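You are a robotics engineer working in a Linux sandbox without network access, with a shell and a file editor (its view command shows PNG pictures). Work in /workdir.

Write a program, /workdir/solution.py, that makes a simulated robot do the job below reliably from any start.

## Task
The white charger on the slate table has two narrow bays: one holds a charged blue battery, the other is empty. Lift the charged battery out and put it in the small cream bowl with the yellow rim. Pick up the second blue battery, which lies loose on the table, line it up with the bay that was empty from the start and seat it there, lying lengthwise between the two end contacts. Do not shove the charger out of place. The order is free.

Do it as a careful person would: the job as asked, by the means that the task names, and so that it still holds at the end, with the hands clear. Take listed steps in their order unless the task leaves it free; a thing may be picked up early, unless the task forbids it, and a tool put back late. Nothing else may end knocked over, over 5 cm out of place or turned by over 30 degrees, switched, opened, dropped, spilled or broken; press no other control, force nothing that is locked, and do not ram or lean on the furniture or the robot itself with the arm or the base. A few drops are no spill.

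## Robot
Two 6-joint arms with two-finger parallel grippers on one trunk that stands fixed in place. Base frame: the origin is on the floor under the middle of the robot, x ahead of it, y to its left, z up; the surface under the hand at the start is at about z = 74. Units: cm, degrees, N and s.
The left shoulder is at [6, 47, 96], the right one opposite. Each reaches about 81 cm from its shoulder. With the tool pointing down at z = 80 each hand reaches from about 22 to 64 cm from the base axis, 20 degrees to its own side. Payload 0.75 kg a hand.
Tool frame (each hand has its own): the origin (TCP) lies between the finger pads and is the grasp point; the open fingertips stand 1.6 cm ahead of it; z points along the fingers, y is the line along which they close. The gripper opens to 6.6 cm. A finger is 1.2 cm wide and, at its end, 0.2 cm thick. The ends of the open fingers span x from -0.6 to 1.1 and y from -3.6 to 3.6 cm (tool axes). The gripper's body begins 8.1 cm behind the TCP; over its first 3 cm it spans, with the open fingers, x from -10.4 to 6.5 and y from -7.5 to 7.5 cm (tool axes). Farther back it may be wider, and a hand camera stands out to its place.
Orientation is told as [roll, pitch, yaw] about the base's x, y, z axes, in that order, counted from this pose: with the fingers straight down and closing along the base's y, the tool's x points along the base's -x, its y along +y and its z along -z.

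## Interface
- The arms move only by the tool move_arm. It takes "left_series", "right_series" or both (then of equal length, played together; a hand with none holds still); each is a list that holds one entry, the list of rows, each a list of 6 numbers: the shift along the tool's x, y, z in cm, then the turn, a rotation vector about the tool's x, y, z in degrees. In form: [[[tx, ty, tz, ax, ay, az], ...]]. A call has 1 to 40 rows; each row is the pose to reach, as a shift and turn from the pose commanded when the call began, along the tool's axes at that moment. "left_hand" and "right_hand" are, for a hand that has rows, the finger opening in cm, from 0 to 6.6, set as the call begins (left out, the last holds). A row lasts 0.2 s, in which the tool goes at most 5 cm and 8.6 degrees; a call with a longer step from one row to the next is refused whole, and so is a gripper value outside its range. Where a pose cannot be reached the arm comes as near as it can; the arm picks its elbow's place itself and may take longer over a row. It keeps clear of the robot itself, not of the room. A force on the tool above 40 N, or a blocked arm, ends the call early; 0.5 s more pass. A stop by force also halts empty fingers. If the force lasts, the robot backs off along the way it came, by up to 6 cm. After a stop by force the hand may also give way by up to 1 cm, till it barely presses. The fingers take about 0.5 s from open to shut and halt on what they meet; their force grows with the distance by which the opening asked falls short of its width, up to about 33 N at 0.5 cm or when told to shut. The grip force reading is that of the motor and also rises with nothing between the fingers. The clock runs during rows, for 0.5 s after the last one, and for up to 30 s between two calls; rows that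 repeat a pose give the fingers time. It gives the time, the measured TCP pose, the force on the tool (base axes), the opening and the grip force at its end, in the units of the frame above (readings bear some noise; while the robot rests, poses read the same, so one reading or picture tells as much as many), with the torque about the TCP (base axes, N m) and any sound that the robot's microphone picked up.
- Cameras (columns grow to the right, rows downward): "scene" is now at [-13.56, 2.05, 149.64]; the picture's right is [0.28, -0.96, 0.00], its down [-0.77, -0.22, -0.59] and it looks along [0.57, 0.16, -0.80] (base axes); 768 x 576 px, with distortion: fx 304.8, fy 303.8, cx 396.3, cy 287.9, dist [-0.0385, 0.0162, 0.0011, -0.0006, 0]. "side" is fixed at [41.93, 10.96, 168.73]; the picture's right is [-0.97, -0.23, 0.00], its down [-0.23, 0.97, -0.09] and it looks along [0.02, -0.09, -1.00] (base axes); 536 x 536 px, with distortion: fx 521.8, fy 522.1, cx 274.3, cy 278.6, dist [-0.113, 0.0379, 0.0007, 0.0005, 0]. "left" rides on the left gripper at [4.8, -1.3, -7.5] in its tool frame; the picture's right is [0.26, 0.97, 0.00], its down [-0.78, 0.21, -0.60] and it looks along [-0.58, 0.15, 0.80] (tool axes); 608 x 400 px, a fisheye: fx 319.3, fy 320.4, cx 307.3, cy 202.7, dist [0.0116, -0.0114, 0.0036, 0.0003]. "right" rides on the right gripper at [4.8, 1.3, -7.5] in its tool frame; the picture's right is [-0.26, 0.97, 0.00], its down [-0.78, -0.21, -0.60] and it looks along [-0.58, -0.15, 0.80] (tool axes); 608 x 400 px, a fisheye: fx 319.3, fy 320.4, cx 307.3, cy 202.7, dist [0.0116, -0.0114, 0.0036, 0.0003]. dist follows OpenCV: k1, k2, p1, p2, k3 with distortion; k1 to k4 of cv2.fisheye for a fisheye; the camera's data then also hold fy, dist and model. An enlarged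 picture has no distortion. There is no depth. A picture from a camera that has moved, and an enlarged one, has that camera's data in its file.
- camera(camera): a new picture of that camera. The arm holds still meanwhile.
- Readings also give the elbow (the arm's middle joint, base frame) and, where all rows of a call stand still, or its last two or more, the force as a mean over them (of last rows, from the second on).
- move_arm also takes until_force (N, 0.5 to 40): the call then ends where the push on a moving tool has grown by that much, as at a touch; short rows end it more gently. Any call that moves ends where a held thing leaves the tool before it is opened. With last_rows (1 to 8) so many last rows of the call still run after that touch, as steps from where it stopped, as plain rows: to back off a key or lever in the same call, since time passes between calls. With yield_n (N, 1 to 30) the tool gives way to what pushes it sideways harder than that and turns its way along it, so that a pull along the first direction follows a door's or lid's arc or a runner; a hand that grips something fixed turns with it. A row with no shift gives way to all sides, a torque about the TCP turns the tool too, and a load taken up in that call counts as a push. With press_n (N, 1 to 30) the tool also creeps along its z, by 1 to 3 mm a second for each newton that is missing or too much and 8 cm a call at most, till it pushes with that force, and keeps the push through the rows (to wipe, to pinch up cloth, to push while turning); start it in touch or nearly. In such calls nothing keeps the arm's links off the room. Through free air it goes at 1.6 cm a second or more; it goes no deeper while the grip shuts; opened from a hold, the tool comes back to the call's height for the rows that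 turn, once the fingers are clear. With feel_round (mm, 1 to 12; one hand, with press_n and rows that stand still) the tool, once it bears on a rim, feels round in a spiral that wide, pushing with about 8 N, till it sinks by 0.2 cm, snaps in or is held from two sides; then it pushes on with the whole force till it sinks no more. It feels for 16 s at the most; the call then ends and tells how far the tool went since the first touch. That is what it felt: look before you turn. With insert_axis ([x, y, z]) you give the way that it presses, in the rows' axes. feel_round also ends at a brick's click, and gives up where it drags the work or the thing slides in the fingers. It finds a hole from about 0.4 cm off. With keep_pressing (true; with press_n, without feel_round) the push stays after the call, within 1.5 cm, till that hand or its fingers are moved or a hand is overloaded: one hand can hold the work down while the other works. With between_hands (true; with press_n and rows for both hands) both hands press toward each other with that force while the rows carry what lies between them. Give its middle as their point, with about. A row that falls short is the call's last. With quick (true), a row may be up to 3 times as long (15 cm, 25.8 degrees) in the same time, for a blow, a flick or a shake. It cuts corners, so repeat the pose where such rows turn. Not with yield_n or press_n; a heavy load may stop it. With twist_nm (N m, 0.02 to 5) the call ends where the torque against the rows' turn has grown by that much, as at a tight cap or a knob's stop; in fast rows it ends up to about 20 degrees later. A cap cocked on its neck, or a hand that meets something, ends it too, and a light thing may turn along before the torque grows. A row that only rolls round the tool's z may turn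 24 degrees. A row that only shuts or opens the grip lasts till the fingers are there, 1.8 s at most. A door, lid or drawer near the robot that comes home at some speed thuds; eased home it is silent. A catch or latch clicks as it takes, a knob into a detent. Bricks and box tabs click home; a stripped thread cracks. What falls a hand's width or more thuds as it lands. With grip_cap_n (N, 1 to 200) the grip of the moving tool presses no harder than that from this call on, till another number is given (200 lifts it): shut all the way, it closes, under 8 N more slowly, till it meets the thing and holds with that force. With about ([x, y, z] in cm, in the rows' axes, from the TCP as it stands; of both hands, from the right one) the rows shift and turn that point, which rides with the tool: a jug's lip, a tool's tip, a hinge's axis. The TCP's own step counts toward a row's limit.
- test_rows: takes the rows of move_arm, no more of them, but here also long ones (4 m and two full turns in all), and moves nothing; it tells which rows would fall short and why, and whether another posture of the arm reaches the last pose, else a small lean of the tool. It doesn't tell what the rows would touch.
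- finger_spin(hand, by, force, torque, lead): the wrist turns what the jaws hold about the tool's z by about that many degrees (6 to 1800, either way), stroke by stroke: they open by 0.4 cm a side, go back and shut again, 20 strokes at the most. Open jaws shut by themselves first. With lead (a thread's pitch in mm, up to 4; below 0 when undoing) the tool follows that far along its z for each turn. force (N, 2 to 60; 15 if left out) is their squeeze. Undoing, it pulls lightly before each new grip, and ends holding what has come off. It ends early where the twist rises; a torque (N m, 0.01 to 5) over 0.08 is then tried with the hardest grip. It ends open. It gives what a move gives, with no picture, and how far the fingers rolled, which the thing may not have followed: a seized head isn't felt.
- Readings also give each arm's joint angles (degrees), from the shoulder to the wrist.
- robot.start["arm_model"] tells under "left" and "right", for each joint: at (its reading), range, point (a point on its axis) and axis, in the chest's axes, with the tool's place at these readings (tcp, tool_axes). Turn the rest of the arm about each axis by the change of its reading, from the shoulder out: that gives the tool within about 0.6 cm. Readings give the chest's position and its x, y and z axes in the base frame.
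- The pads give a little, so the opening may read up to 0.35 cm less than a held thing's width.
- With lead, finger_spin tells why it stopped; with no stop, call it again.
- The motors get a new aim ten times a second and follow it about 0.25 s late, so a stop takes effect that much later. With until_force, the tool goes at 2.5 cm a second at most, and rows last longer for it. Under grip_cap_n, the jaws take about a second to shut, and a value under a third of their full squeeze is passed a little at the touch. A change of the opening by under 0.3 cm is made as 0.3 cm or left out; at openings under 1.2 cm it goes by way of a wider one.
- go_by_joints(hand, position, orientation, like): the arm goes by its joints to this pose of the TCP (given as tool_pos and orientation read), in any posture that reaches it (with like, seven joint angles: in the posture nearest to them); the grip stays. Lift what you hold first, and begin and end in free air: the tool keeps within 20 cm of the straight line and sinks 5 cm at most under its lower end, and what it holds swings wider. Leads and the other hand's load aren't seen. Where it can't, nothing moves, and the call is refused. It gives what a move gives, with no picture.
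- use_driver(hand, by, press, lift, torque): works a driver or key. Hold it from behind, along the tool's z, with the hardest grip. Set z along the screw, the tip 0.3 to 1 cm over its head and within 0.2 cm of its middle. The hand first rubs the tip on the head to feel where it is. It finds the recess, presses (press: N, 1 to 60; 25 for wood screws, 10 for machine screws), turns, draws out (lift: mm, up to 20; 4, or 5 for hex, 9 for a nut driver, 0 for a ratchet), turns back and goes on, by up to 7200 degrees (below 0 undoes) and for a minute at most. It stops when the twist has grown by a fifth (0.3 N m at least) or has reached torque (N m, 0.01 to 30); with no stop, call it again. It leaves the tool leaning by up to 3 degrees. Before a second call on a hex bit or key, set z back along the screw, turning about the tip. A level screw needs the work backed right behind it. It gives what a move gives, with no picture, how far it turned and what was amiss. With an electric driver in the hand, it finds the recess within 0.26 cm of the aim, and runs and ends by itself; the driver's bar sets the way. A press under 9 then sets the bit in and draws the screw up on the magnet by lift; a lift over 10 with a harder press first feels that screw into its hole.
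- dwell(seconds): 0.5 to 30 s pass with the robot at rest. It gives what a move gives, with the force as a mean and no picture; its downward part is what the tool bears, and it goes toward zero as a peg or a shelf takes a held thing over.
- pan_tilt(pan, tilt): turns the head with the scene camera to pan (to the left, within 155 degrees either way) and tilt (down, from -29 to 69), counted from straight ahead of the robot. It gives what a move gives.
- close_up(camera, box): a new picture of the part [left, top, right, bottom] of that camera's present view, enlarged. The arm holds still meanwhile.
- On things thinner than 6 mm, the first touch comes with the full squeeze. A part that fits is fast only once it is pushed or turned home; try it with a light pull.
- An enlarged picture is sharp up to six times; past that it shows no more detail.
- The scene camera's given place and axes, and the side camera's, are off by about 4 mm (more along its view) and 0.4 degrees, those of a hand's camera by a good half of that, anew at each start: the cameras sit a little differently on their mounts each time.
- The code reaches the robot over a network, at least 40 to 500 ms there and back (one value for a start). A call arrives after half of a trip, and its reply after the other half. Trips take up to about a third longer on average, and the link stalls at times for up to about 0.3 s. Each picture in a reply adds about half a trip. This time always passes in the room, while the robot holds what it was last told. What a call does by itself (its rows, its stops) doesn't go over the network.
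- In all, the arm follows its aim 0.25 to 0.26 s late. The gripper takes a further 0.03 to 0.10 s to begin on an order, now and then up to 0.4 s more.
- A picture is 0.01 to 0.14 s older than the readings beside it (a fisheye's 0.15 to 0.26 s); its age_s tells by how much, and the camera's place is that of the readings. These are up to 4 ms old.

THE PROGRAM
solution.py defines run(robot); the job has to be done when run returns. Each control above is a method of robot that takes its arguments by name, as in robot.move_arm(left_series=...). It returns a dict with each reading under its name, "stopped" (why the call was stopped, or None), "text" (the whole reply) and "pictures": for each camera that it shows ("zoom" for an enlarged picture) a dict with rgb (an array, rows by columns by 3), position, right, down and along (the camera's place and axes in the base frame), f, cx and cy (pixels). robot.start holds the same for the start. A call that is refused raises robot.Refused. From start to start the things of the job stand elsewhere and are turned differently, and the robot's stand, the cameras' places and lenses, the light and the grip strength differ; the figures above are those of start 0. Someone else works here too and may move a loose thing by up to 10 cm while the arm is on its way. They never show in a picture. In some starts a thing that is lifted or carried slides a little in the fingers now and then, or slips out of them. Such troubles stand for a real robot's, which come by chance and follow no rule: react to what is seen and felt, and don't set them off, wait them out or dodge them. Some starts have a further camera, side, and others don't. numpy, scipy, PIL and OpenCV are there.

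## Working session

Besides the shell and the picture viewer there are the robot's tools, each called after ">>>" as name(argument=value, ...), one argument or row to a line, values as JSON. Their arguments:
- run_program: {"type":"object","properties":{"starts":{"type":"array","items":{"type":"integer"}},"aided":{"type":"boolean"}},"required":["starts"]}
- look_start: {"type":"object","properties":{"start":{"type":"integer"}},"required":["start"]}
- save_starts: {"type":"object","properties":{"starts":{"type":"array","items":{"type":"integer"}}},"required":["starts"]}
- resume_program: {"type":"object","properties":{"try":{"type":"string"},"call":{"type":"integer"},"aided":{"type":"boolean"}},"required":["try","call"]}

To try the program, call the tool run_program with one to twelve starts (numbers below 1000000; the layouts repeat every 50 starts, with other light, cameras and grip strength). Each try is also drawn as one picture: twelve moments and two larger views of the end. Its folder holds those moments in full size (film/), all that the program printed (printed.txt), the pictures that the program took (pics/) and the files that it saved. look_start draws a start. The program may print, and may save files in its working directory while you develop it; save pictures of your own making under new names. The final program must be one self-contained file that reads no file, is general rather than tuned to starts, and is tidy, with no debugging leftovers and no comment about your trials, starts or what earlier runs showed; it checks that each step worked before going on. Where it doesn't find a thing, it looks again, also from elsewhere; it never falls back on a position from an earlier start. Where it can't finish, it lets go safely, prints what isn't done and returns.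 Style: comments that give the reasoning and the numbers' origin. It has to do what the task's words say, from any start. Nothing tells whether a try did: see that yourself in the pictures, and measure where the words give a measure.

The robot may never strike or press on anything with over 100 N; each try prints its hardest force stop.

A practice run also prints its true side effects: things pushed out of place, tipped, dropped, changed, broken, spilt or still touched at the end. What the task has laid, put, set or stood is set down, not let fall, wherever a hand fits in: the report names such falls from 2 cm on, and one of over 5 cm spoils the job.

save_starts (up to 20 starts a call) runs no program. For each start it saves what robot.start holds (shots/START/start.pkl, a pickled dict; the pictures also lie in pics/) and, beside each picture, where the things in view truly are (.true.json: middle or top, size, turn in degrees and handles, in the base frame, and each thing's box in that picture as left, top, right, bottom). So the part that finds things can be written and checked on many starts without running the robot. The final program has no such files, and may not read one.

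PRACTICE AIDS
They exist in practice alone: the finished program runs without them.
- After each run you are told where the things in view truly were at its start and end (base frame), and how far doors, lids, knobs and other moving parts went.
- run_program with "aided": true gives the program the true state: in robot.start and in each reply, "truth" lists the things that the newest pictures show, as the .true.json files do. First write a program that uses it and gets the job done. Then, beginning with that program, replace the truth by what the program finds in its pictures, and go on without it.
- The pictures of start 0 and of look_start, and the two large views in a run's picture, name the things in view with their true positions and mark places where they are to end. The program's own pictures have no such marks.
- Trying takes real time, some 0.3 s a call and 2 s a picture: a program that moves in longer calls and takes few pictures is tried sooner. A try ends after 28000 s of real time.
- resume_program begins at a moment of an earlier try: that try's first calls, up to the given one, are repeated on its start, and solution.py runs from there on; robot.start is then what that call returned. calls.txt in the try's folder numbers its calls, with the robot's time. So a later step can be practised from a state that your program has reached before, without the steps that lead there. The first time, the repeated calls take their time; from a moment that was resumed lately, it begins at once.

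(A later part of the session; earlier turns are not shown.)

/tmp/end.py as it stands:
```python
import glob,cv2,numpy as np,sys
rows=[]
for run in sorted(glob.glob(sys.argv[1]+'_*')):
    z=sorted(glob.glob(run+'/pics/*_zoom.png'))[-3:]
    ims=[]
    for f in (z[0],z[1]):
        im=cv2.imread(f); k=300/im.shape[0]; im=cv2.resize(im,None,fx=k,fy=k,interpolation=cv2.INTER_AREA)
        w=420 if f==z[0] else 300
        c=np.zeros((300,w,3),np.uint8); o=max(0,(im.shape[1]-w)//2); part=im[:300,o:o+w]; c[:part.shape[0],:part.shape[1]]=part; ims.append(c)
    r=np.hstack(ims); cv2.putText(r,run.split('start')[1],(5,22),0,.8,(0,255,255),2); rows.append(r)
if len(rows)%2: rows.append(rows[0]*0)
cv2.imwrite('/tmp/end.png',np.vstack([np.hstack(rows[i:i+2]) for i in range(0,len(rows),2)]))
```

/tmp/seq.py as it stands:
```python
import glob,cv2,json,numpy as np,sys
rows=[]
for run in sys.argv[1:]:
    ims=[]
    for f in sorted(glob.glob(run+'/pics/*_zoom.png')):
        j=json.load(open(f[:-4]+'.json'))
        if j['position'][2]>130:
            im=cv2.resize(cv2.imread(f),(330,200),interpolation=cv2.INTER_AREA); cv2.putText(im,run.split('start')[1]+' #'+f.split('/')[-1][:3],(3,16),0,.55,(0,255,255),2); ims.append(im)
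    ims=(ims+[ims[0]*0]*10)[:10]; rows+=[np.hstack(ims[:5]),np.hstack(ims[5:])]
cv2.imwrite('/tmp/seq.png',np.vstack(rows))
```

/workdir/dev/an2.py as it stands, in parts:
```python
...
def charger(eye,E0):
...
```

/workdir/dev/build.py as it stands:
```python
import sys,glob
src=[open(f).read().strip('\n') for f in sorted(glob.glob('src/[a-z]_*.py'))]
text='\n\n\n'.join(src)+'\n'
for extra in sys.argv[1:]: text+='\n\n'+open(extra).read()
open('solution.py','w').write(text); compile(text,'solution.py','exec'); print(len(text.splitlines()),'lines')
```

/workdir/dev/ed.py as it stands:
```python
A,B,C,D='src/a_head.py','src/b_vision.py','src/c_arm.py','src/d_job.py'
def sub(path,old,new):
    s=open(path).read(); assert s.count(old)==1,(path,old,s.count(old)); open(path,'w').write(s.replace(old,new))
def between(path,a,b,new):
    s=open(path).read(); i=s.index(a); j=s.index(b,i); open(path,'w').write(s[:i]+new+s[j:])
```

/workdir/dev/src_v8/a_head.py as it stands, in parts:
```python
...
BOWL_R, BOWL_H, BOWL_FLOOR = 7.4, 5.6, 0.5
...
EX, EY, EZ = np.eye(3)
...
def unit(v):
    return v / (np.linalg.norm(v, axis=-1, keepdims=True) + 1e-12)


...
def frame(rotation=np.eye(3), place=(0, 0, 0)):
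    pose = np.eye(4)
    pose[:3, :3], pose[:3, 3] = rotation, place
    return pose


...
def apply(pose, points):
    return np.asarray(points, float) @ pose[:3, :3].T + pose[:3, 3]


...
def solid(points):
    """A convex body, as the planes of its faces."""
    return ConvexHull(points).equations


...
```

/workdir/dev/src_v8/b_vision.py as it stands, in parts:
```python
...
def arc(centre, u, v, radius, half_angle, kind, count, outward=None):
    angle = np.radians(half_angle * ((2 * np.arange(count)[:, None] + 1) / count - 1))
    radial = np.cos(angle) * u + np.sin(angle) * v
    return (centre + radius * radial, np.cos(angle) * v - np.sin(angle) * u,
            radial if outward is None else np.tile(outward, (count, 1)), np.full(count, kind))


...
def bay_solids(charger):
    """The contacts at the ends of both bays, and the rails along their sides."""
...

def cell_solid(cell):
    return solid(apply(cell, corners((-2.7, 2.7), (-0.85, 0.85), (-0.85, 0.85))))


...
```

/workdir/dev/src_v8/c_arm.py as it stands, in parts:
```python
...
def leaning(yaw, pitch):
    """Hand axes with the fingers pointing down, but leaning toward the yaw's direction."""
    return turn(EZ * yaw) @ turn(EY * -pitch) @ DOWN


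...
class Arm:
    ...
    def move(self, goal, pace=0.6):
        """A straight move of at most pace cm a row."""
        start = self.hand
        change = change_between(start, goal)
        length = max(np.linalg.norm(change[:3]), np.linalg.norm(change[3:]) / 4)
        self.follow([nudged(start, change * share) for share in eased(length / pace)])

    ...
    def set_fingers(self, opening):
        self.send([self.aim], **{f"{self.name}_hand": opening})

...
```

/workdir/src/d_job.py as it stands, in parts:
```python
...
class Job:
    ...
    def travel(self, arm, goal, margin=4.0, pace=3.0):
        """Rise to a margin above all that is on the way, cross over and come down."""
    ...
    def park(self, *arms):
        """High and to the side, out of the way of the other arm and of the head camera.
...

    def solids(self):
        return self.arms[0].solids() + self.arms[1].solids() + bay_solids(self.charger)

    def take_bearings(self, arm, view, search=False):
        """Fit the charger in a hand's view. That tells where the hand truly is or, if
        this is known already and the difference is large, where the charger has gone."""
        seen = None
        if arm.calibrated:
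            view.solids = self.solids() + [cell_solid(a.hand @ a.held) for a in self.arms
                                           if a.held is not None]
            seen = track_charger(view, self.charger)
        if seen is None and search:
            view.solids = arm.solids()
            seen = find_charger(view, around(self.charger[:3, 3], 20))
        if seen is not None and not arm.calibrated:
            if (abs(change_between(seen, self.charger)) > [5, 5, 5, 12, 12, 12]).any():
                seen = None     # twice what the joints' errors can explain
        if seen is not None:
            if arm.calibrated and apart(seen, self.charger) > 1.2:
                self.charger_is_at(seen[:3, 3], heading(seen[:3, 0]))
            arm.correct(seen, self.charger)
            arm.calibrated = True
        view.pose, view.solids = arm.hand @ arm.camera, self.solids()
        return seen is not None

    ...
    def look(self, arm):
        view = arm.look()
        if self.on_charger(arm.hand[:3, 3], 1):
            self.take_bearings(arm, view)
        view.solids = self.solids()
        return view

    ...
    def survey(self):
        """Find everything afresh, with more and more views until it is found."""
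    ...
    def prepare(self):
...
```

```bash
cd /workdir; python3 dev/build.py; awk 'length>100{print FNR": "length}' solution.py; md5sum solution.py; cp solution.py dev/final_v2.py; diff dev/final_v1.py solution.py
```

```text
1558 lines
2d6f06e57d84c31a012095c29f69763b  solution.py
1074,1079c1074,1082
<     def park(self, arm):
<         """High and to the side, out of the way of the other arm and of the head camera."""
<         spot = frame(DOWN, [36, 36 * arm.side, 104])
<         if abs(change_between(arm.hand, spot)).max() > 6:
<             self.travel(arm, spot)
<         arm.settle_aim()
---
>     def park(self, *arms):
>         """High and to the side, out of the way of the other arm and of the head camera.
>         To keep the arms apart, one is always parked while the other gets about; they
>         only meet at the charger, each from its own side."""
>         for arm in arms:
>             spot = frame(DOWN, [36, 36 * arm.side, 104])
>             if abs(change_between(arm.hand, spot)).max() > 6:
>                 self.travel(arm, spot)
>             arm.settle_aim()
1136,1137c1139
<                 for arm in self.arms:
<                     self.park(arm)
---
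>                 self.park(*self.arms)
1141,1145c1143,1146
<         for arm in self.arms:
<             for x, y, yaw in posts:
<                 self.travel(arm, frame(leaning(yaw * arm.side, 0), [x, y * arm.side, 94]))
<                 yield arm.look()
<             self.park(arm)
---
>         for arm, (x, y, yaw) in itertools.product(self.arms, posts):
>             self.park(self.other(arm))
>             self.travel(arm, frame(leaning(yaw * arm.side, 0), [x, y * arm.side, 94]))
>             yield arm.look()
1199c1200,1201
<             # From 30 cm and 42 degrees up, the sight passes under the other gripper's body.
---
>             # From 42 degrees up, the sight passes under the other gripper's body, and
>             # from 34 cm away, the fingers stay some 6 cm clear of it.
1202c1204
<             eye = middle + turn(EZ * yaw) @ [-22.3, 0, 20.1]
---
>             eye = middle + turn(EZ * yaw) @ [-25.3, 0, 22.8]
1210,1211c1212,1213
<         # Uncalibrated, the camera may be 6 degrees off, which is 3 cm at this distance.
<         for spare in (1 if arm.calibrated else 4, 10):
---
>         # Uncalibrated, the camera may be 6 degrees off, which is 3.5 cm at this distance.
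>         for spare in (1 if arm.calibrated else 4.5, 10):
1221a1224
>         self.park(*self.arms)
1486,1489c1489
<         if name == "loose" and plan is direct[1]:
<             self.inspect(self.other(arm))
<         else:
<             self.park(self.other(arm))
---
>         self.park(self.other(arm))
1509a1510
>                 self.park(self.other(arm))
```

>>> run_program(
  starts=[20038,21013,22003,23006,24016,25002,26049,27043,28020,29031,30009,31045],
)

```text
start 20038: the program ran to its end; ended at 178 s after 73 calls; force stops 0; side effects: none; picture: runs/028_start20038/film.png
truly, at the start (base frame, cm): rechargeable cell middle [51.2, -12.1, 76.7], turned -90.0 degrees; small mixing bowl middle [34.8, 4.9, 76.8], turned 6.0 degrees; rechargeable cell middle [40.7, -30.7, 74.7], turned 146.0 degrees; left charger bay top [51.2, -7.8, 76.0], turned -90.0 degrees; cell charger middle [49.6, -10.0, 75.6], turned -90.0 degrees; cell charger cord middle [62.6, -8.5, 77.2]
truly, at the end (base frame, cm): rechargeable cell middle [34.3, 4.7, 75.2], turned -31.0 degrees; small mixing bowl middle [34.8, 4.9, 76.8], turned 6.0 degrees; rechargeable cell middle [51.0, -7.9, 76.7], turned -89.0 degrees; left charger bay top [51.1, -7.8, 76.0], turned -90.0 degrees; cell charger middle [49.6, -10.0, 75.6], turned -90.0 degrees
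Done: the loose cell seated in the empty bay.
Done: the charged cell in the bowl.

start 21013: the program ran to its end; ended at 218 s after 80 calls; force stops 0; side effects: none; picture: runs/028_start21013/film.png
truly, at the start (base frame, cm): rechargeable cell middle [46.3, -7.1, 76.7], turned -90.0 degrees; small mixing bowl middle [34.1, 10.8, 76.8], turned -104.0 degrees; rechargeable cell middle [34.4, -23.7, 74.7], turned 127.0 degrees; left charger bay top [46.2, -2.8, 76.0], turned -90.0 degrees; cell charger middle [44.7, -5.0, 75.6], turned -90.0 degrees; cell charger cord middle [57.6, -3.4, 77.2]; cell charger plug middle [68.0, -5.0, 76.1], turned -90.0 degrees
truly, at the end (base frame, cm): rechargeable cell middle [33.9, 10.7, 75.2], turned -31.0 degrees; small mixing bowl middle [34.1, 10.8, 76.8], turned -104.0 degrees; rechargeable cell middle [46.2, -2.8, 76.7], turned -88.0 degrees; left charger bay top [46.2, -2.8, 76.0], turned -90.0 degrees; cell charger middle [44.7, -5.0, 75.6], turned -90.0 degrees
Done: the loose cell seated in the empty bay.
Done: the charged cell in the bowl.

start 22003: the program ran to its end; ended at 182 s after 73 calls; force stops 0; side effects: none; picture: runs/028_start22003/film.png
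truly, at the start (base frame, cm): rechargeable cell middle [46.2, -12.1, 76.7], turned -90.0 degrees; small mixing bowl middle [27.2, 7.5, 76.8], turned -84.0 degrees; rechargeable cell middle [32.0, -28.8, 74.7], turned 44.0 degrees; left charger bay top [46.2, -7.8, 76.0], turned -90.0 degrees; cell charger middle [44.6, -10.0, 75.6], turned -90.0 degrees; cell charger cord middle [57.6, -8.4, 77.2]; cell charger plug middle [68.0, -10.0, 76.1], turned -90.0 degrees
truly, at the end (base frame, cm): rechargeable cell middle [27.3, 7.2, 75.2], turned 10.0 degrees; small mixing bowl middle [27.2, 7.5, 76.8], turned -84.0 degrees; rechargeable cell middle [46.2, -7.7, 76.7], turned -90.0 degrees; left charger bay top [46.2, -7.8, 76.0], turned -90.0 degrees; cell charger middle [44.7, -10.0, 75.6], turned -90.0 degrees
Done: the loose cell seated in the empty bay.
Done: the charged cell in the bowl.

start 23006: the program ran to its end; ended at 349 s after 137 calls; force stops 0; side effects: none; picture: runs/028_start23006/film.png
truly, at the start (base frame, cm): rechargeable cell middle [51.2, -12.1, 76.7], turned -90.0 degrees; small mixing bowl middle [44.3, 14.9, 76.8], turned -89.0 degrees; rechargeable cell middle [58.3, -26.9, 74.7], turned 90.0 degrees; left charger bay top [51.2, -7.8, 76.0], turned -90.0 degrees; cell charger middle [49.6, -10.0, 75.6], turned -90.0 degrees; cell charger cord middle [62.6, -8.5, 77.2]; cell charger plug middle [73.0, -10.0, 76.1], turned -90.0 degrees
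truly, at the end (base frame, cm): rechargeable cell middle [44.3, 15.1, 75.2], turned 110.0 degrees; small mixing bowl middle [44.3, 14.9, 76.8], turned -89.0 degrees; rechargeable cell middle [51.3, -7.6, 76.7], turned -90.0 degrees; left charger bay top [51.2, -7.8, 76.0], turned -90.0 degrees; cell charger middle [49.7, -10.0, 75.6], turned -90.0 degrees
Looking again: the cell is not where it was expected.
Done: the loose cell seated in the empty bay.
Done: the charged cell in the bowl.

start 24016: the program ran to its end; ended at 230 s after 100 calls; force stops 0; side effects: none; picture: runs/028_start24016/film.png
truly, at the start (base frame, cm): rechargeable cell middle [46.2, -12.1, 76.7], turned -90.0 degrees; small mixing bowl middle [45.2, 13.8, 76.8], turned 155.0 degrees; rechargeable cell middle [51.3, -18.8, 74.7], turned -28.0 degrees; left charger bay top [46.2, -7.8, 76.0], turned -90.0 degrees; cell charger middle [44.6, -10.0, 75.6], turned -90.0 degrees; cell charger cord middle [57.6, -8.4, 77.2]; cell charger plug middle [68.0, -10.0, 76.1], turned -90.0 degrees
truly, at the end (base frame, cm): rechargeable cell middle [45.6, 13.9, 75.2], turned -49.0 degrees; small mixing bowl middle [45.2, 13.8, 76.8], turned 155.0 degrees; rechargeable cell middle [46.2, -7.7, 76.7], turned -90.0 degrees; left charger bay top [46.2, -7.7, 76.0], turned -90.0 degrees; cell charger middle [44.7, -9.9, 75.6], turned -90.0 degrees
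Done: the loose cell seated in the empty bay.
Done: the charged cell in the bowl.

start 25002: the program ran to its end; ended at 282 s after 104 calls; force stops 0; side effects: none; picture: runs/028_start25002/film.png
truly, at the start (base frame, cm): rechargeable cell middle [56.2, -7.1, 76.7], turned -90.0 degrees; small mixing bowl middle [37.5, 9.5, 76.8], turned 78.0 degrees; rechargeable cell middle [57.7, -15.2, 74.7], turned -26.0 degrees; left charger bay top [56.2, -2.8, 76.0], turned -90.0 degrees; cell charger middle [54.6, -5.0, 75.6], turned -90.0 degrees
truly, at the end (base frame, cm): rechargeable cell middle [37.4, 9.5, 75.2], turned -69.0 degrees; small mixing bowl middle [37.5, 9.5, 76.8], turned 78.0 degrees; rechargeable cell middle [56.1, -3.0, 76.7], turned -90.0 degrees; left charger bay top [56.2, -3.2, 76.0], turned -90.0 degrees
Done: the loose cell seated in the empty bay.
Done: the charged cell in the bowl.

start 26049: the program ran to its end; ended at 288 s after 117 calls; force stops 0; side effects: none; picture: runs/028_start26049/film.png
truly, at the start (base frame, cm): rechargeable cell middle [56.3, 2.9, 76.7], turned -90.0 degrees; small mixing bowl middle [36.3, 24.1, 76.8], turned -33.0 degrees; rechargeable cell middle [42.1, -9.9, 74.7], turned -38.0 degrees; left charger bay top [56.2, 7.2, 76.0], turned -90.0 degrees; cell charger middle [54.7, 5.0, 75.6], turned -90.0 degrees; cell charger cord middle [67.6, 6.5, 77.2]
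truly, at the end (base frame, cm): rechargeable cell middle [36.4, 24.0, 75.2], turned -70.0 degrees; small mixing bowl middle [36.3, 24.1, 76.8], turned -33.0 degrees; rechargeable cell middle [56.1, 7.4, 76.7], turned -89.0 degrees; left charger bay top [56.2, 7.3, 76.0], turned -90.0 degrees; tray middle [56.0, -75.5, 104.2], turned 0.0 degrees
Done: the loose cell seated in the empty bay.
Done: the charged cell in the bowl.

start 27043: the program ran to its end; ended at 214 s after 94 calls; force stops 0; side effects: none; picture: runs/028_start27043/film.png
truly, at the start (base frame, cm): rechargeable cell middle [51.2, -12.1, 76.7], turned -90.0 degrees; small mixing bowl middle [36.6, 10.0, 76.8], turned -95.0 degrees; rechargeable cell middle [47.9, -27.5, 74.7], turned -123.0 degrees; left charger bay top [51.2, -7.8, 76.0], turned -90.0 degrees; cell charger middle [49.6, -10.0, 75.6], turned -90.0 degrees; cell charger cord middle [62.6, -8.5, 77.2]
truly, at the end (base frame, cm): rechargeable cell middle [36.6, 10.1, 75.2], turned -90.0 degrees; small mixing bowl middle [36.6, 10.0, 76.8], turned -95.0 degrees; rechargeable cell middle [51.3, -7.9, 76.7], turned -90.0 degrees; left charger bay top [51.2, -7.8, 76.0], turned -90.0 degrees; cell charger middle [49.7, -10.0, 75.6], turned -90.0 degrees
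Done: the loose cell seated in the empty bay.
Done: the charged cell in the bowl.

start 28020: the program ran to its end; ended at 254 s after 104 calls; force stops 0; side effects: none; picture: runs/028_start28020/film.png
truly, at the start (base frame, cm): rechargeable cell middle [46.2, -7.1, 76.7], turned -90.0 degrees; small mixing bowl middle [46.1, 12.2, 76.8], turned 10.0 degrees; rechargeable cell middle [46.6, -22.5, 74.7], turned 87.0 degrees; left charger bay top [46.2, -2.8, 76.0], turned -90.0 degrees; cell charger middle [44.6, -5.0, 75.6], turned -90.0 degrees; cell charger cord middle [57.6, -3.4, 77.2]; cell charger plug middle [68.0, -5.0, 76.1], turned -90.0 degrees
truly, at the end (base frame, cm): rechargeable cell middle [45.8, 12.1, 75.2], turned 90.0 degrees; small mixing bowl middle [46.1, 12.2, 76.8], turned 10.0 degrees; rechargeable cell middle [46.3, -3.0, 76.7], turned -90.0 degrees; left charger bay top [46.2, -2.8, 76.0], turned -90.0 degrees; cell charger middle [44.7, -5.0, 75.6], turned -90.0 degrees
Done: the loose cell seated in the empty bay.
Done: the charged cell in the bowl.

start 29031: the program ran to its end; ended at 252 s after 108 calls; force stops 0; side effects: none; picture: runs/028_start29031/film.png
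truly, at the start (base frame, cm): rechargeable cell middle [46.3, -7.1, 76.7], turned -90.0 degrees; small mixing bowl middle [43.9, 10.4, 76.8], turned 100.0 degrees; rechargeable cell middle [44.4, -19.4, 74.7], turned 27.0 degrees; left charger bay top [46.2, -2.8, 76.0], turned -90.0 degrees; cell charger middle [44.7, -5.0, 75.6], turned -90.0 degrees; cell charger cord middle [57.6, -3.4, 77.2]; cell charger plug middle [68.0, -5.0, 76.1], turned -90.0 degrees
truly, at the end (base frame, cm): rechargeable cell middle [43.8, 10.8, 75.2], turned -90.0 degrees; small mixing bowl middle [43.9, 10.4, 76.8], turned 100.0 degrees; rechargeable cell middle [46.3, -2.9, 76.7], turned -90.0 degrees; left charger bay top [46.2, -2.8, 76.0], turned -90.0 degrees; cell charger middle [44.7, -5.0, 75.6], turned -90.0 degrees
Looking again: the cell is not where it was expected.
Done: the loose cell seated in the empty bay.
Done: the charged cell in the bowl.

start 30009: the program ran to its end; ended at 302 s after 114 calls; force stops 0; side effects: none; picture: runs/028_start30009/film.png
truly, at the start (base frame, cm): rechargeable cell middle [51.3, -7.1, 76.7], turned -90.0 degrees; small mixing bowl middle [37.8, 21.7, 76.8], turned -127.0 degrees; rechargeable cell middle [47.8, -29.8, 74.7], turned -18.0 degrees; left charger bay top [51.2, -2.8, 76.0], turned -90.0 degrees; cell charger middle [49.7, -5.0, 75.6], turned -90.0 degrees; cell charger cord middle [62.6, -3.4, 77.2]
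truly, at the end (base frame, cm): rechargeable cell middle [37.8, 21.8, 75.2], turned 149.0 degrees; small mixing bowl middle [37.8, 21.7, 76.8], turned -127.0 degrees; rechargeable cell middle [51.3, -2.6, 76.7], turned 90.0 degrees; left charger bay top [51.2, -2.7, 76.0], turned -90.0 degrees
Looking again: the cell is not where it was expected.
Done: the loose cell seated in the empty bay.
Done: the charged cell in the bowl.

start 31045: the program ran to its end; ended at 203 s after 96 calls; force stops 0; side effects: none; picture: runs/028_start31045/film.png
truly, at the start (base frame, cm): rechargeable cell middle [51.2, -7.1, 76.7], turned -90.0 degrees; small mixing bowl middle [41.1, 15.5, 76.8], turned -165.0 degrees; rechargeable cell middle [48.1, -24.1, 74.7], turned -157.0 degrees; left charger bay top [51.2, -2.8, 76.0], turned -90.0 degrees; cell charger middle [49.6, -5.0, 75.6], turned -90.0 degrees; cell charger cord middle [62.6, -3.5, 77.2]
truly, at the end (base frame, cm): rechargeable cell middle [40.9, 15.5, 75.2], turned -90.0 degrees; small mixing bowl middle [41.1, 15.5, 76.8], turned -165.0 degrees; rechargeable cell middle [51.2, -2.8, 76.7], turned -90.0 degrees; left charger bay top [51.2, -2.8, 76.0], turned -90.0 degrees
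Done: the loose cell seated in the empty bay.
Done: the charged cell in the bowl.
```

```bash
cd /workdir; python3 /tmp/end.py runs/028; python3 /tmp/seq.py runs/028_start23006 runs/028_start29031 runs/028_start30009 runs/026_start6049
```

```text
(no output)
```

View /tmp/end.png

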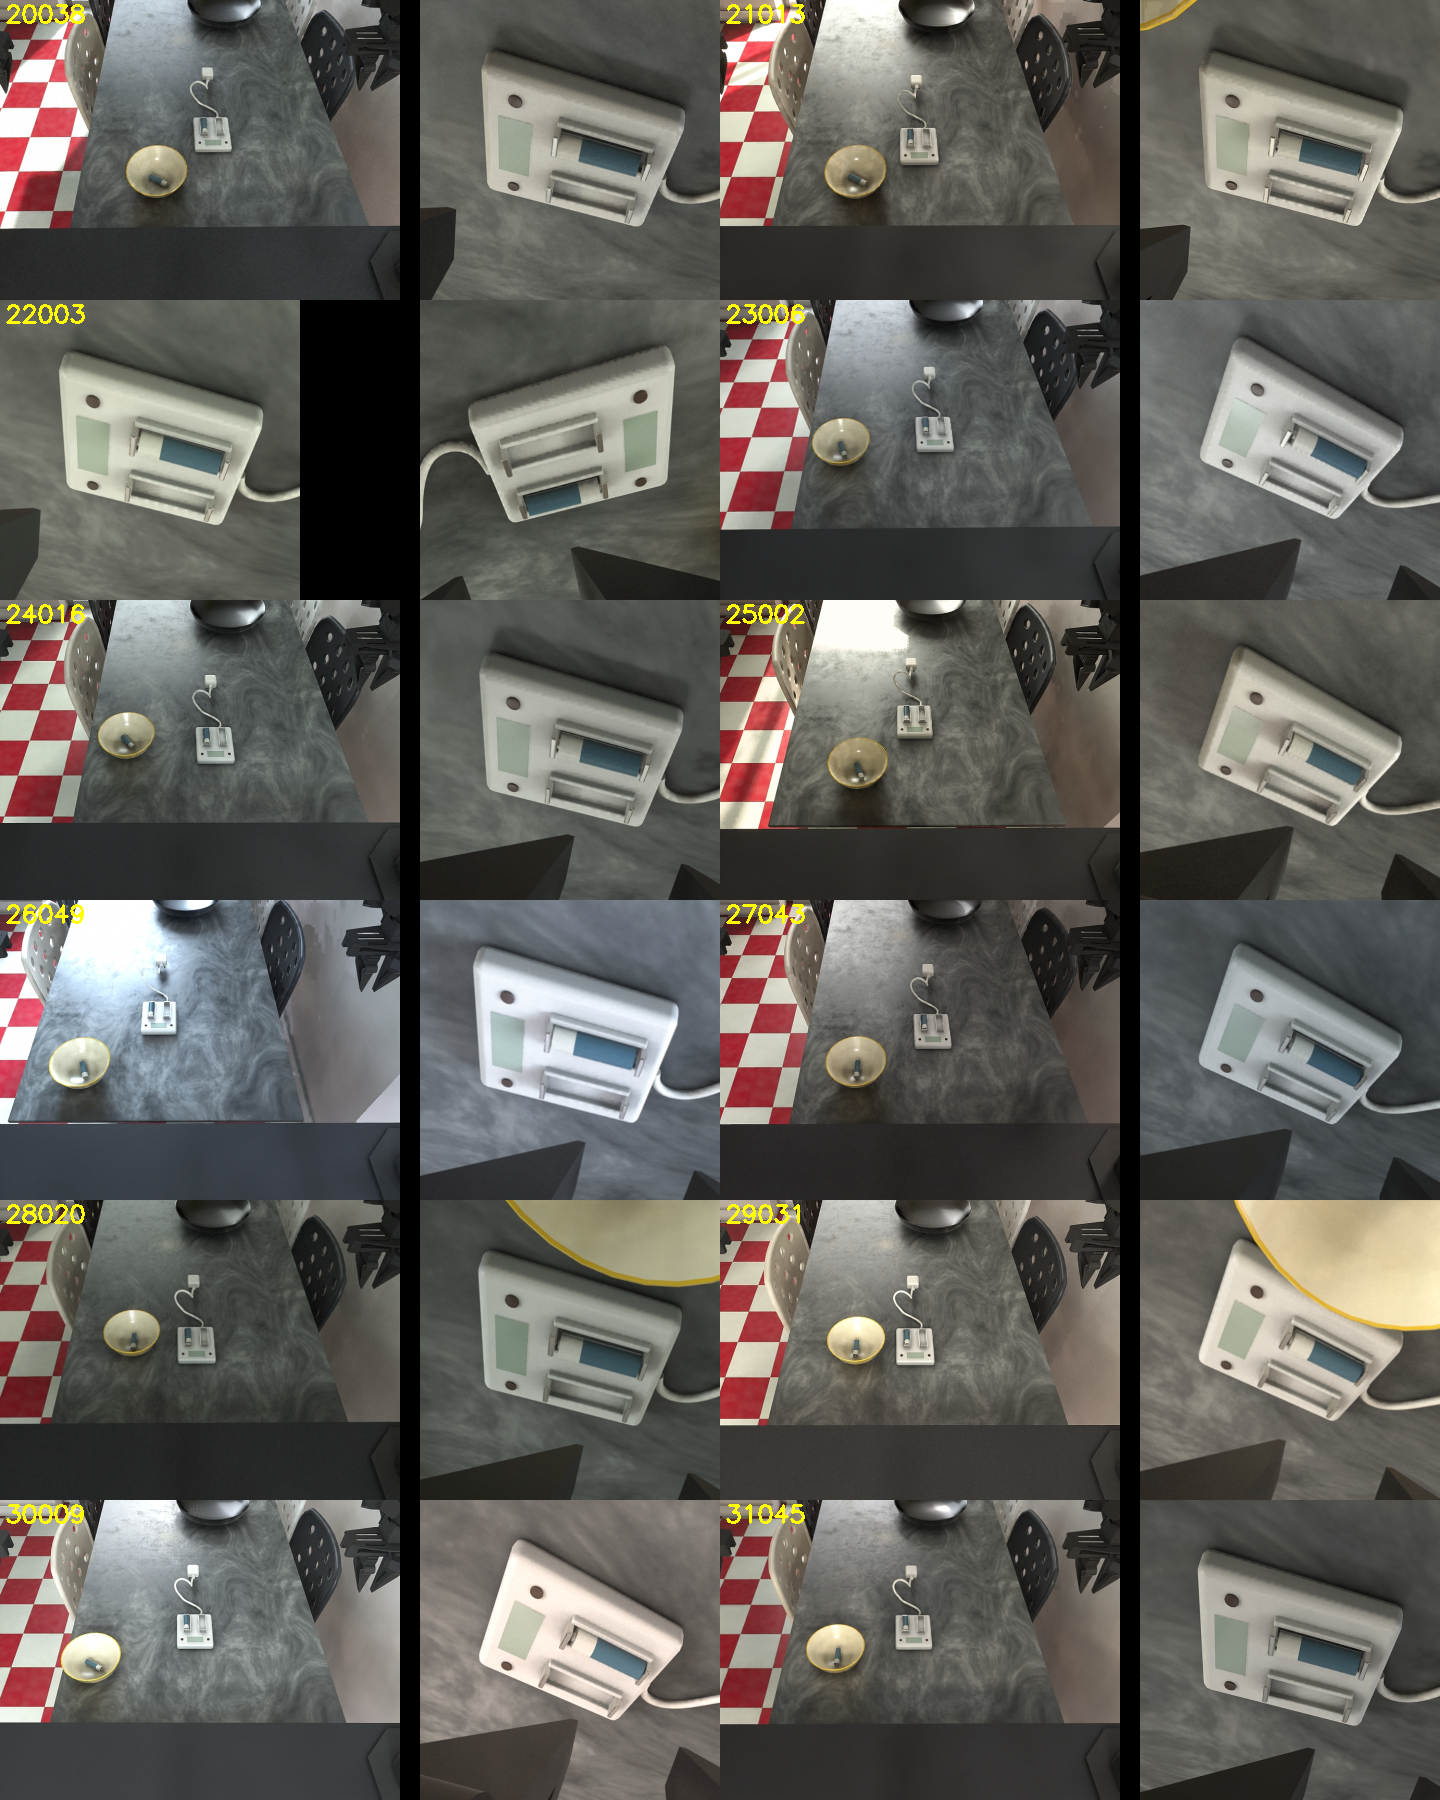

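View /tmp/seq.png

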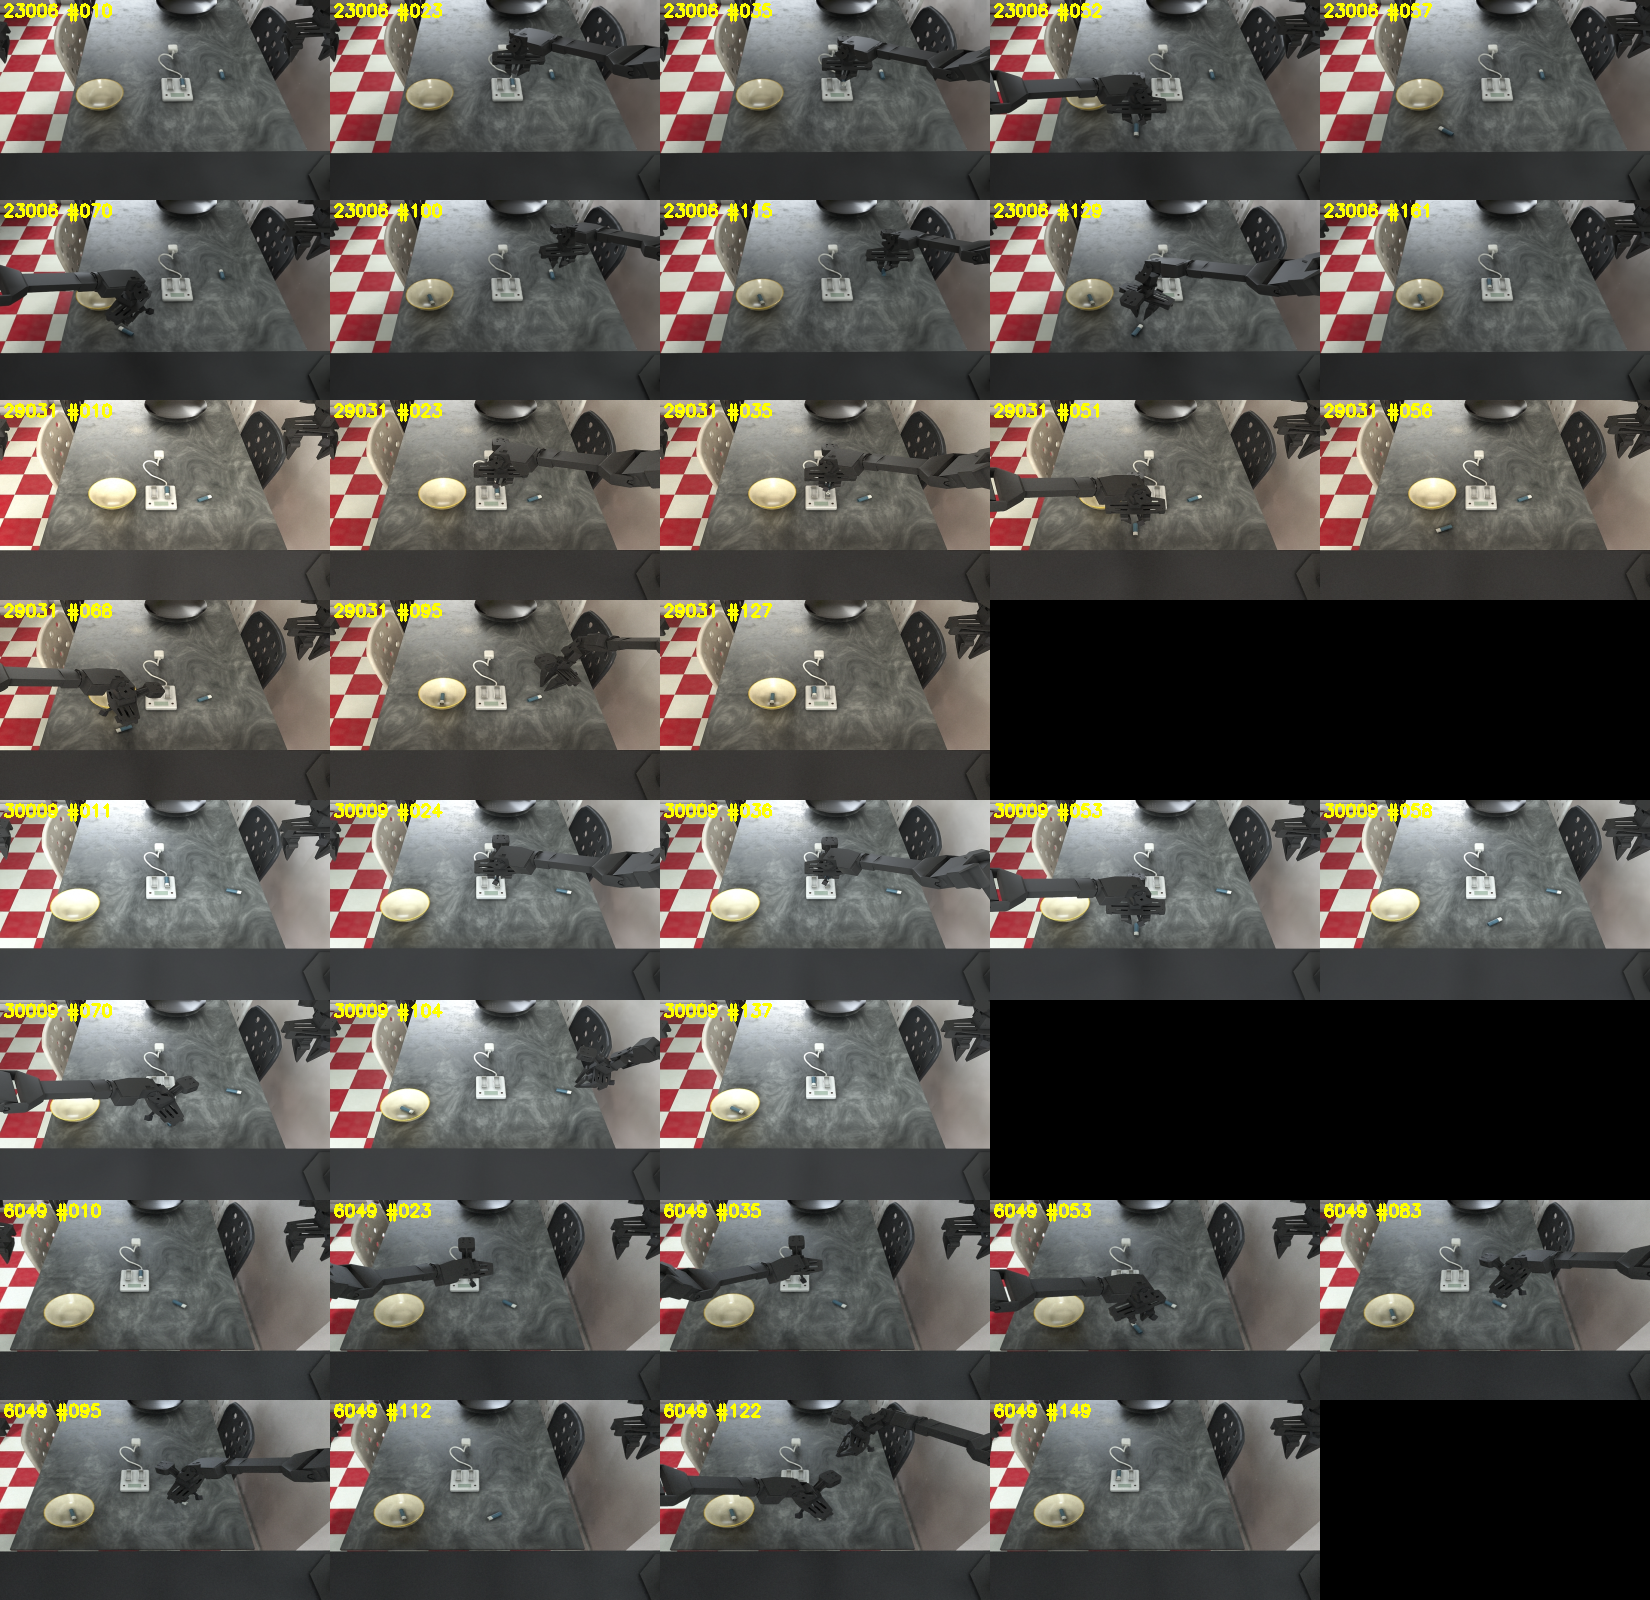

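```bash
cd /workdir; cp -r src dev/src_v9; cat > /tmp/e.py <<'E'
exec(open('dev/ed.py').read())
sub(B,'''def cell_solid(cell):''','''def bowl_solid(bowl):
    rim = arc(EZ * BOWL_H, EX, EY, BOWL_R, 180, None, 16)[0]
    return solid(apply(bowl, np.vstack([rim, rim * [0.5, 0.5, 0]])))


def cell_solid(cell):''')
sub(D,'''    def solids(self):
        return self.arms[0].solids() + self.arms[1].solids() + bay_solids(self.charger)
''','''    def solids(self, bowl=True):
        """What may block a camera's sight. The bowl does so only when seen from the side."""
        return (self.arms[0].solids() + self.arms[1].solids() + bay_solids(self.charger)
                + ([bowl_solid(self.bowl)] if bowl else []))
''')
sub(D,'''            self.take_bearings(arm, view)
        view.solids = self.solids()
''','''            self.take_bearings(arm, view)
        view.solids = self.solids(bowl=False)
''')
sub(D,'''            view.solids = arm.solids()
            seen = find_charger''','''            view.solids = arm.solids() + [bowl_solid(self.bowl)]
            seen = find_charger''')
E
python3 /tmp/e.py; cat > dev/crowd.py <<'E'
# ---- development only: drag the bowl up to the charger first, then start afresh ----
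_run2=run
def run(robot):
    job=Job(robot); job.prepare(); job.survey(); job.park(*job.arms); arm=job.arms[0]
    arm.set_fingers(0)
    at=job.bowl[:3,3]; goal=job.charger[:3,3]*[1,1,0]+[0.5,13.0,74]; way=unit(goal-at)
    hand=lambda p,z: frame(leaning(-40,10),p+EZ*z)
    job.travel(arm,hand(at,4.0))
    arm.move(hand(at+way*5.5,4.0),pace=0.4); arm.move(hand(goal+way*6.2,4.0),pace=0.25)
    arm.move(hand(goal+way*3,4.5)); arm.move(hand(goal+way*3,14)); job.park(arm); arm.set_fingers(6.6)
    o=robot.camera(camera='left'); p=robot.camera(camera='right')
    class R:
        start=dict(robot.start); Refused=robot.Refused
        def __getattr__(s,k): return getattr(robot,k)
    R.start.update({k:v for k,v in arm.readings.items() if k!='pictures'})
    R.start['pictures']={**robot.start['pictures'],**o['pictures'],**p['pictures']}
    _run2(R())
E
python3 dev/build.py dev/trace.py dev/crowd.py
```

```text
1661 lines
```

>>> run_program(
  starts=[231,220,205,244,227,248],
  aided=true,
)

```text
start 231: the program ran to its end; ended at 401 s after 155 calls; force stops 0; side effects: none; picture: runs/029_start231/film.png
truly, at the start (base frame, cm): rechargeable cell middle [46.2, -7.1, 76.7], turned -90.0 degrees; small mixing bowl middle [43.9, 10.4, 76.8], turned 100.0 degrees; rechargeable cell middle [44.4, -19.4, 74.7], turned 27.0 degrees; left charger bay top [46.2, -2.8, 76.0], turned -90.0 degrees; cell charger middle [44.6, -5.0, 75.6], turned -90.0 degrees; cell charger cord middle [57.6, -3.4, 77.2]; cell charger plug middle [68.0, -5.0, 76.1], turned -90.0 degrees
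truly, at the end (base frame, cm): rechargeable cell middle [45.5, 8.2, 75.2], turned -151.0 degrees; small mixing bowl middle [45.5, 8.1, 76.8], turned 90.0 degrees; rechargeable cell middle [46.1, -2.7, 76.7], turned -88.0 degrees; left charger bay top [46.2, -2.8, 76.0], turned -90.0 degrees; cell charger middle [44.7, -5.0, 75.6], turned -90.0 degrees
Looking again: the held cell cannot be made out.
Done: the loose cell seated in the empty bay.
Done: the charged cell in the bowl.

start 220: the program ran to its end; ended at 344 s after 124 calls; force stops 0; side effects: none; picture: runs/029_start220/film.png
truly, at the start (base frame, cm): rechargeable cell middle [46.2, -7.1, 76.7], turned -90.0 degrees; small mixing bowl middle [46.1, 12.2, 76.8], turned 10.0 degrees; rechargeable cell middle [46.6, -22.5, 74.7], turned 87.0 degrees; left charger bay top [46.2, -2.8, 76.0], turned -90.0 degrees; cell charger middle [44.6, -5.0, 75.6], turned -90.0 degrees; cell charger cord middle [57.6, -3.4, 77.2]; cell charger plug middle [68.0, -5.0, 76.1], turned -90.0 degrees
truly, at the end (base frame, cm): rechargeable cell middle [45.6, 10.7, 75.2], turned -89.0 degrees; small mixing bowl middle [45.9, 10.6, 76.8], turned 10.0 degrees; rechargeable cell middle [46.1, -2.8, 76.7], turned -89.0 degrees; left charger bay top [46.2, -2.7, 76.0], turned -90.0 degrees; cell charger middle [44.7, -4.9, 75.6], turned -90.0 degrees
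Done: the loose cell seated in the empty bay.
Done: the charged cell in the bowl.

start 205: the program ran to its end; ended at 289 s after 125 calls; force stops 0; side effects: none; picture: runs/029_start205/film.png
truly, at the start (base frame, cm): rechargeable cell middle [46.2, -7.1, 76.7], turned -90.0 degrees; small mixing bowl middle [48.7, 11.8, 76.8], turned -3.0 degrees; rechargeable cell middle [25.6, -19.7, 74.7], turned -150.0 degrees; left charger bay top [46.2, -2.8, 76.0], turned -90.0 degrees; cell charger middle [44.6, -5.0, 75.6], turned -90.0 degrees; cell charger cord middle [57.6, -3.4, 77.2]
truly, at the end (base frame, cm): rechargeable cell middle [44.2, 20.0, 75.2], turned -90.0 degrees; small mixing bowl middle [44.6, 20.2, 76.8], turned 3.0 degrees; rechargeable cell middle [46.2, -2.8, 76.7], turned -90.0 degrees; left charger bay top [46.2, -2.8, 76.0], turned -90.0 degrees; cell charger middle [44.7, -5.0, 75.6], turned -90.0 degrees
Done: the loose cell seated in the empty bay.
Done: the charged cell in the bowl.

start 244: the program crashed; ended at 52 s after 18 calls; force stops 0; side effects: none; picture: runs/029_start244/film.png
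truly, at the start (base frame, cm): rechargeable cell middle [51.3, -12.1, 76.7], turned -90.0 degrees; small mixing bowl middle [43.4, 8.0, 76.8], turned -144.0 degrees; rechargeable cell middle [42.6, -30.0, 74.7], turned -34.0 degrees; left charger bay top [51.2, -7.8, 76.0], turned -90.0 degrees; cell charger middle [49.7, -10.0, 75.6], turned -90.0 degrees; cell charger cord middle [62.6, -8.4, 77.2]; cell charger plug middle [73.0, -10.0, 76.1], turned -90.0 degrees
truly, at the end (base frame, cm): rechargeable cell middle [51.3, -12.1, 76.7], turned -90.0 degrees; small mixing bowl middle [43.4, 8.0, 76.8], turned -144.0 degrees; rechargeable cell middle [42.6, -30.0, 74.7], turned -34.0 degrees; left charger bay top [51.2, -7.8, 76.0], turned -90.0 degrees; cell charger middle [49.7, -10.0, 75.6], turned -90.0 degrees; cell charger cord middle [62.6, -8.4, 77.2]; cell charger plug middle [73.0, -10.0, 76.1], turned -90.0 degrees
Traceback (most recent call last):
  File "solution.py", line 1653, in run
    arm.move(hand(at+way*5.5,4.0),pace=0.4); arm.move(hand(goal+way*6.2,4.0),pace=0.25)
                                             ~~~~~~~~^^^^^^^^^^^^^^^^^^^^^^^^^^^^^^^^^^
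  File "solution.py", line 805, in move
    self.follow([nudged(start, change * share) for share in eased(length / pace)])
    ~~~~~~~~~~~^^^^^^^^^^^^^^^^^^^^^^^^^^^^^^^^^^^^^^^^^^^^^^^^^^^^^^^^^^^^^^^^^^^
  File "solution.py", line 797, in follow
    raise Trouble(f"the {self.name} arm cannot reach along its way")
<run_path>.Trouble: the left arm cannot reach along its way

start 227: the program ran to its end; ended at 316 s after 128 calls; force stops 0; side effects: none; picture: runs/029_start227/film.png
truly, at the start (base frame, cm): rechargeable cell middle [46.2, -7.1, 76.7], turned -90.0 degrees; small mixing bowl middle [42.7, 15.7, 76.8], turned 138.0 degrees; rechargeable cell middle [47.9, -22.0, 74.7], turned 141.0 degrees; left charger bay top [46.2, -2.8, 76.0], turned -90.0 degrees; cell charger middle [44.6, -5.0, 75.6], turned -90.0 degrees; cell charger cord middle [57.6, -3.4, 77.2]; cell charger plug middle [68.0, -5.0, 76.1], turned -90.0 degrees
truly, at the end (base frame, cm): rechargeable cell middle [42.9, 13.7, 75.2], turned -90.0 degrees; small mixing bowl middle [43.3, 13.6, 76.8], turned 142.0 degrees; rechargeable cell middle [46.2, -2.7, 76.7], turned -90.0 degrees; left charger bay top [46.2, -2.8, 76.0], turned -90.0 degrees; cell charger middle [44.6, -5.0, 75.6], turned -90.0 degrees
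Done: the loose cell seated in the empty bay.
Done: the charged cell in the bowl.

start 248: the program ran to its end; ended at 317 s after 128 calls; force stops 0; side effects: none; picture: runs/029_start248/film.png
truly, at the start (base frame, cm): rechargeable cell middle [46.3, -12.1, 76.7], turned -90.0 degrees; small mixing bowl middle [48.5, 9.9, 76.8], turned 77.0 degrees; rechargeable cell middle [26.0, -22.7, 74.7], turned -6.0 degrees; left charger bay top [46.2, -7.8, 76.0], turned -90.0 degrees; cell charger middle [44.7, -10.0, 75.6], turned -90.0 degrees; cell charger cord middle [57.6, -8.4, 77.2]; cell charger plug middle [68.0, -10.0, 76.1], turned -90.0 degrees
truly, at the end (base frame, cm): rechargeable cell middle [47.2, 7.1, 75.2], turned 51.0 degrees; small mixing bowl middle [47.4, 7.1, 76.8], turned 75.0 degrees; rechargeable cell middle [46.0, -7.9, 76.7], turned -90.0 degrees; left charger bay top [46.2, -7.8, 76.0], turned -90.0 degrees; cell charger middle [44.7, -10.0, 75.6], turned -90.0 degrees
Done: the loose cell seated in the empty bay.
Done: the charged cell in the bowl.
```

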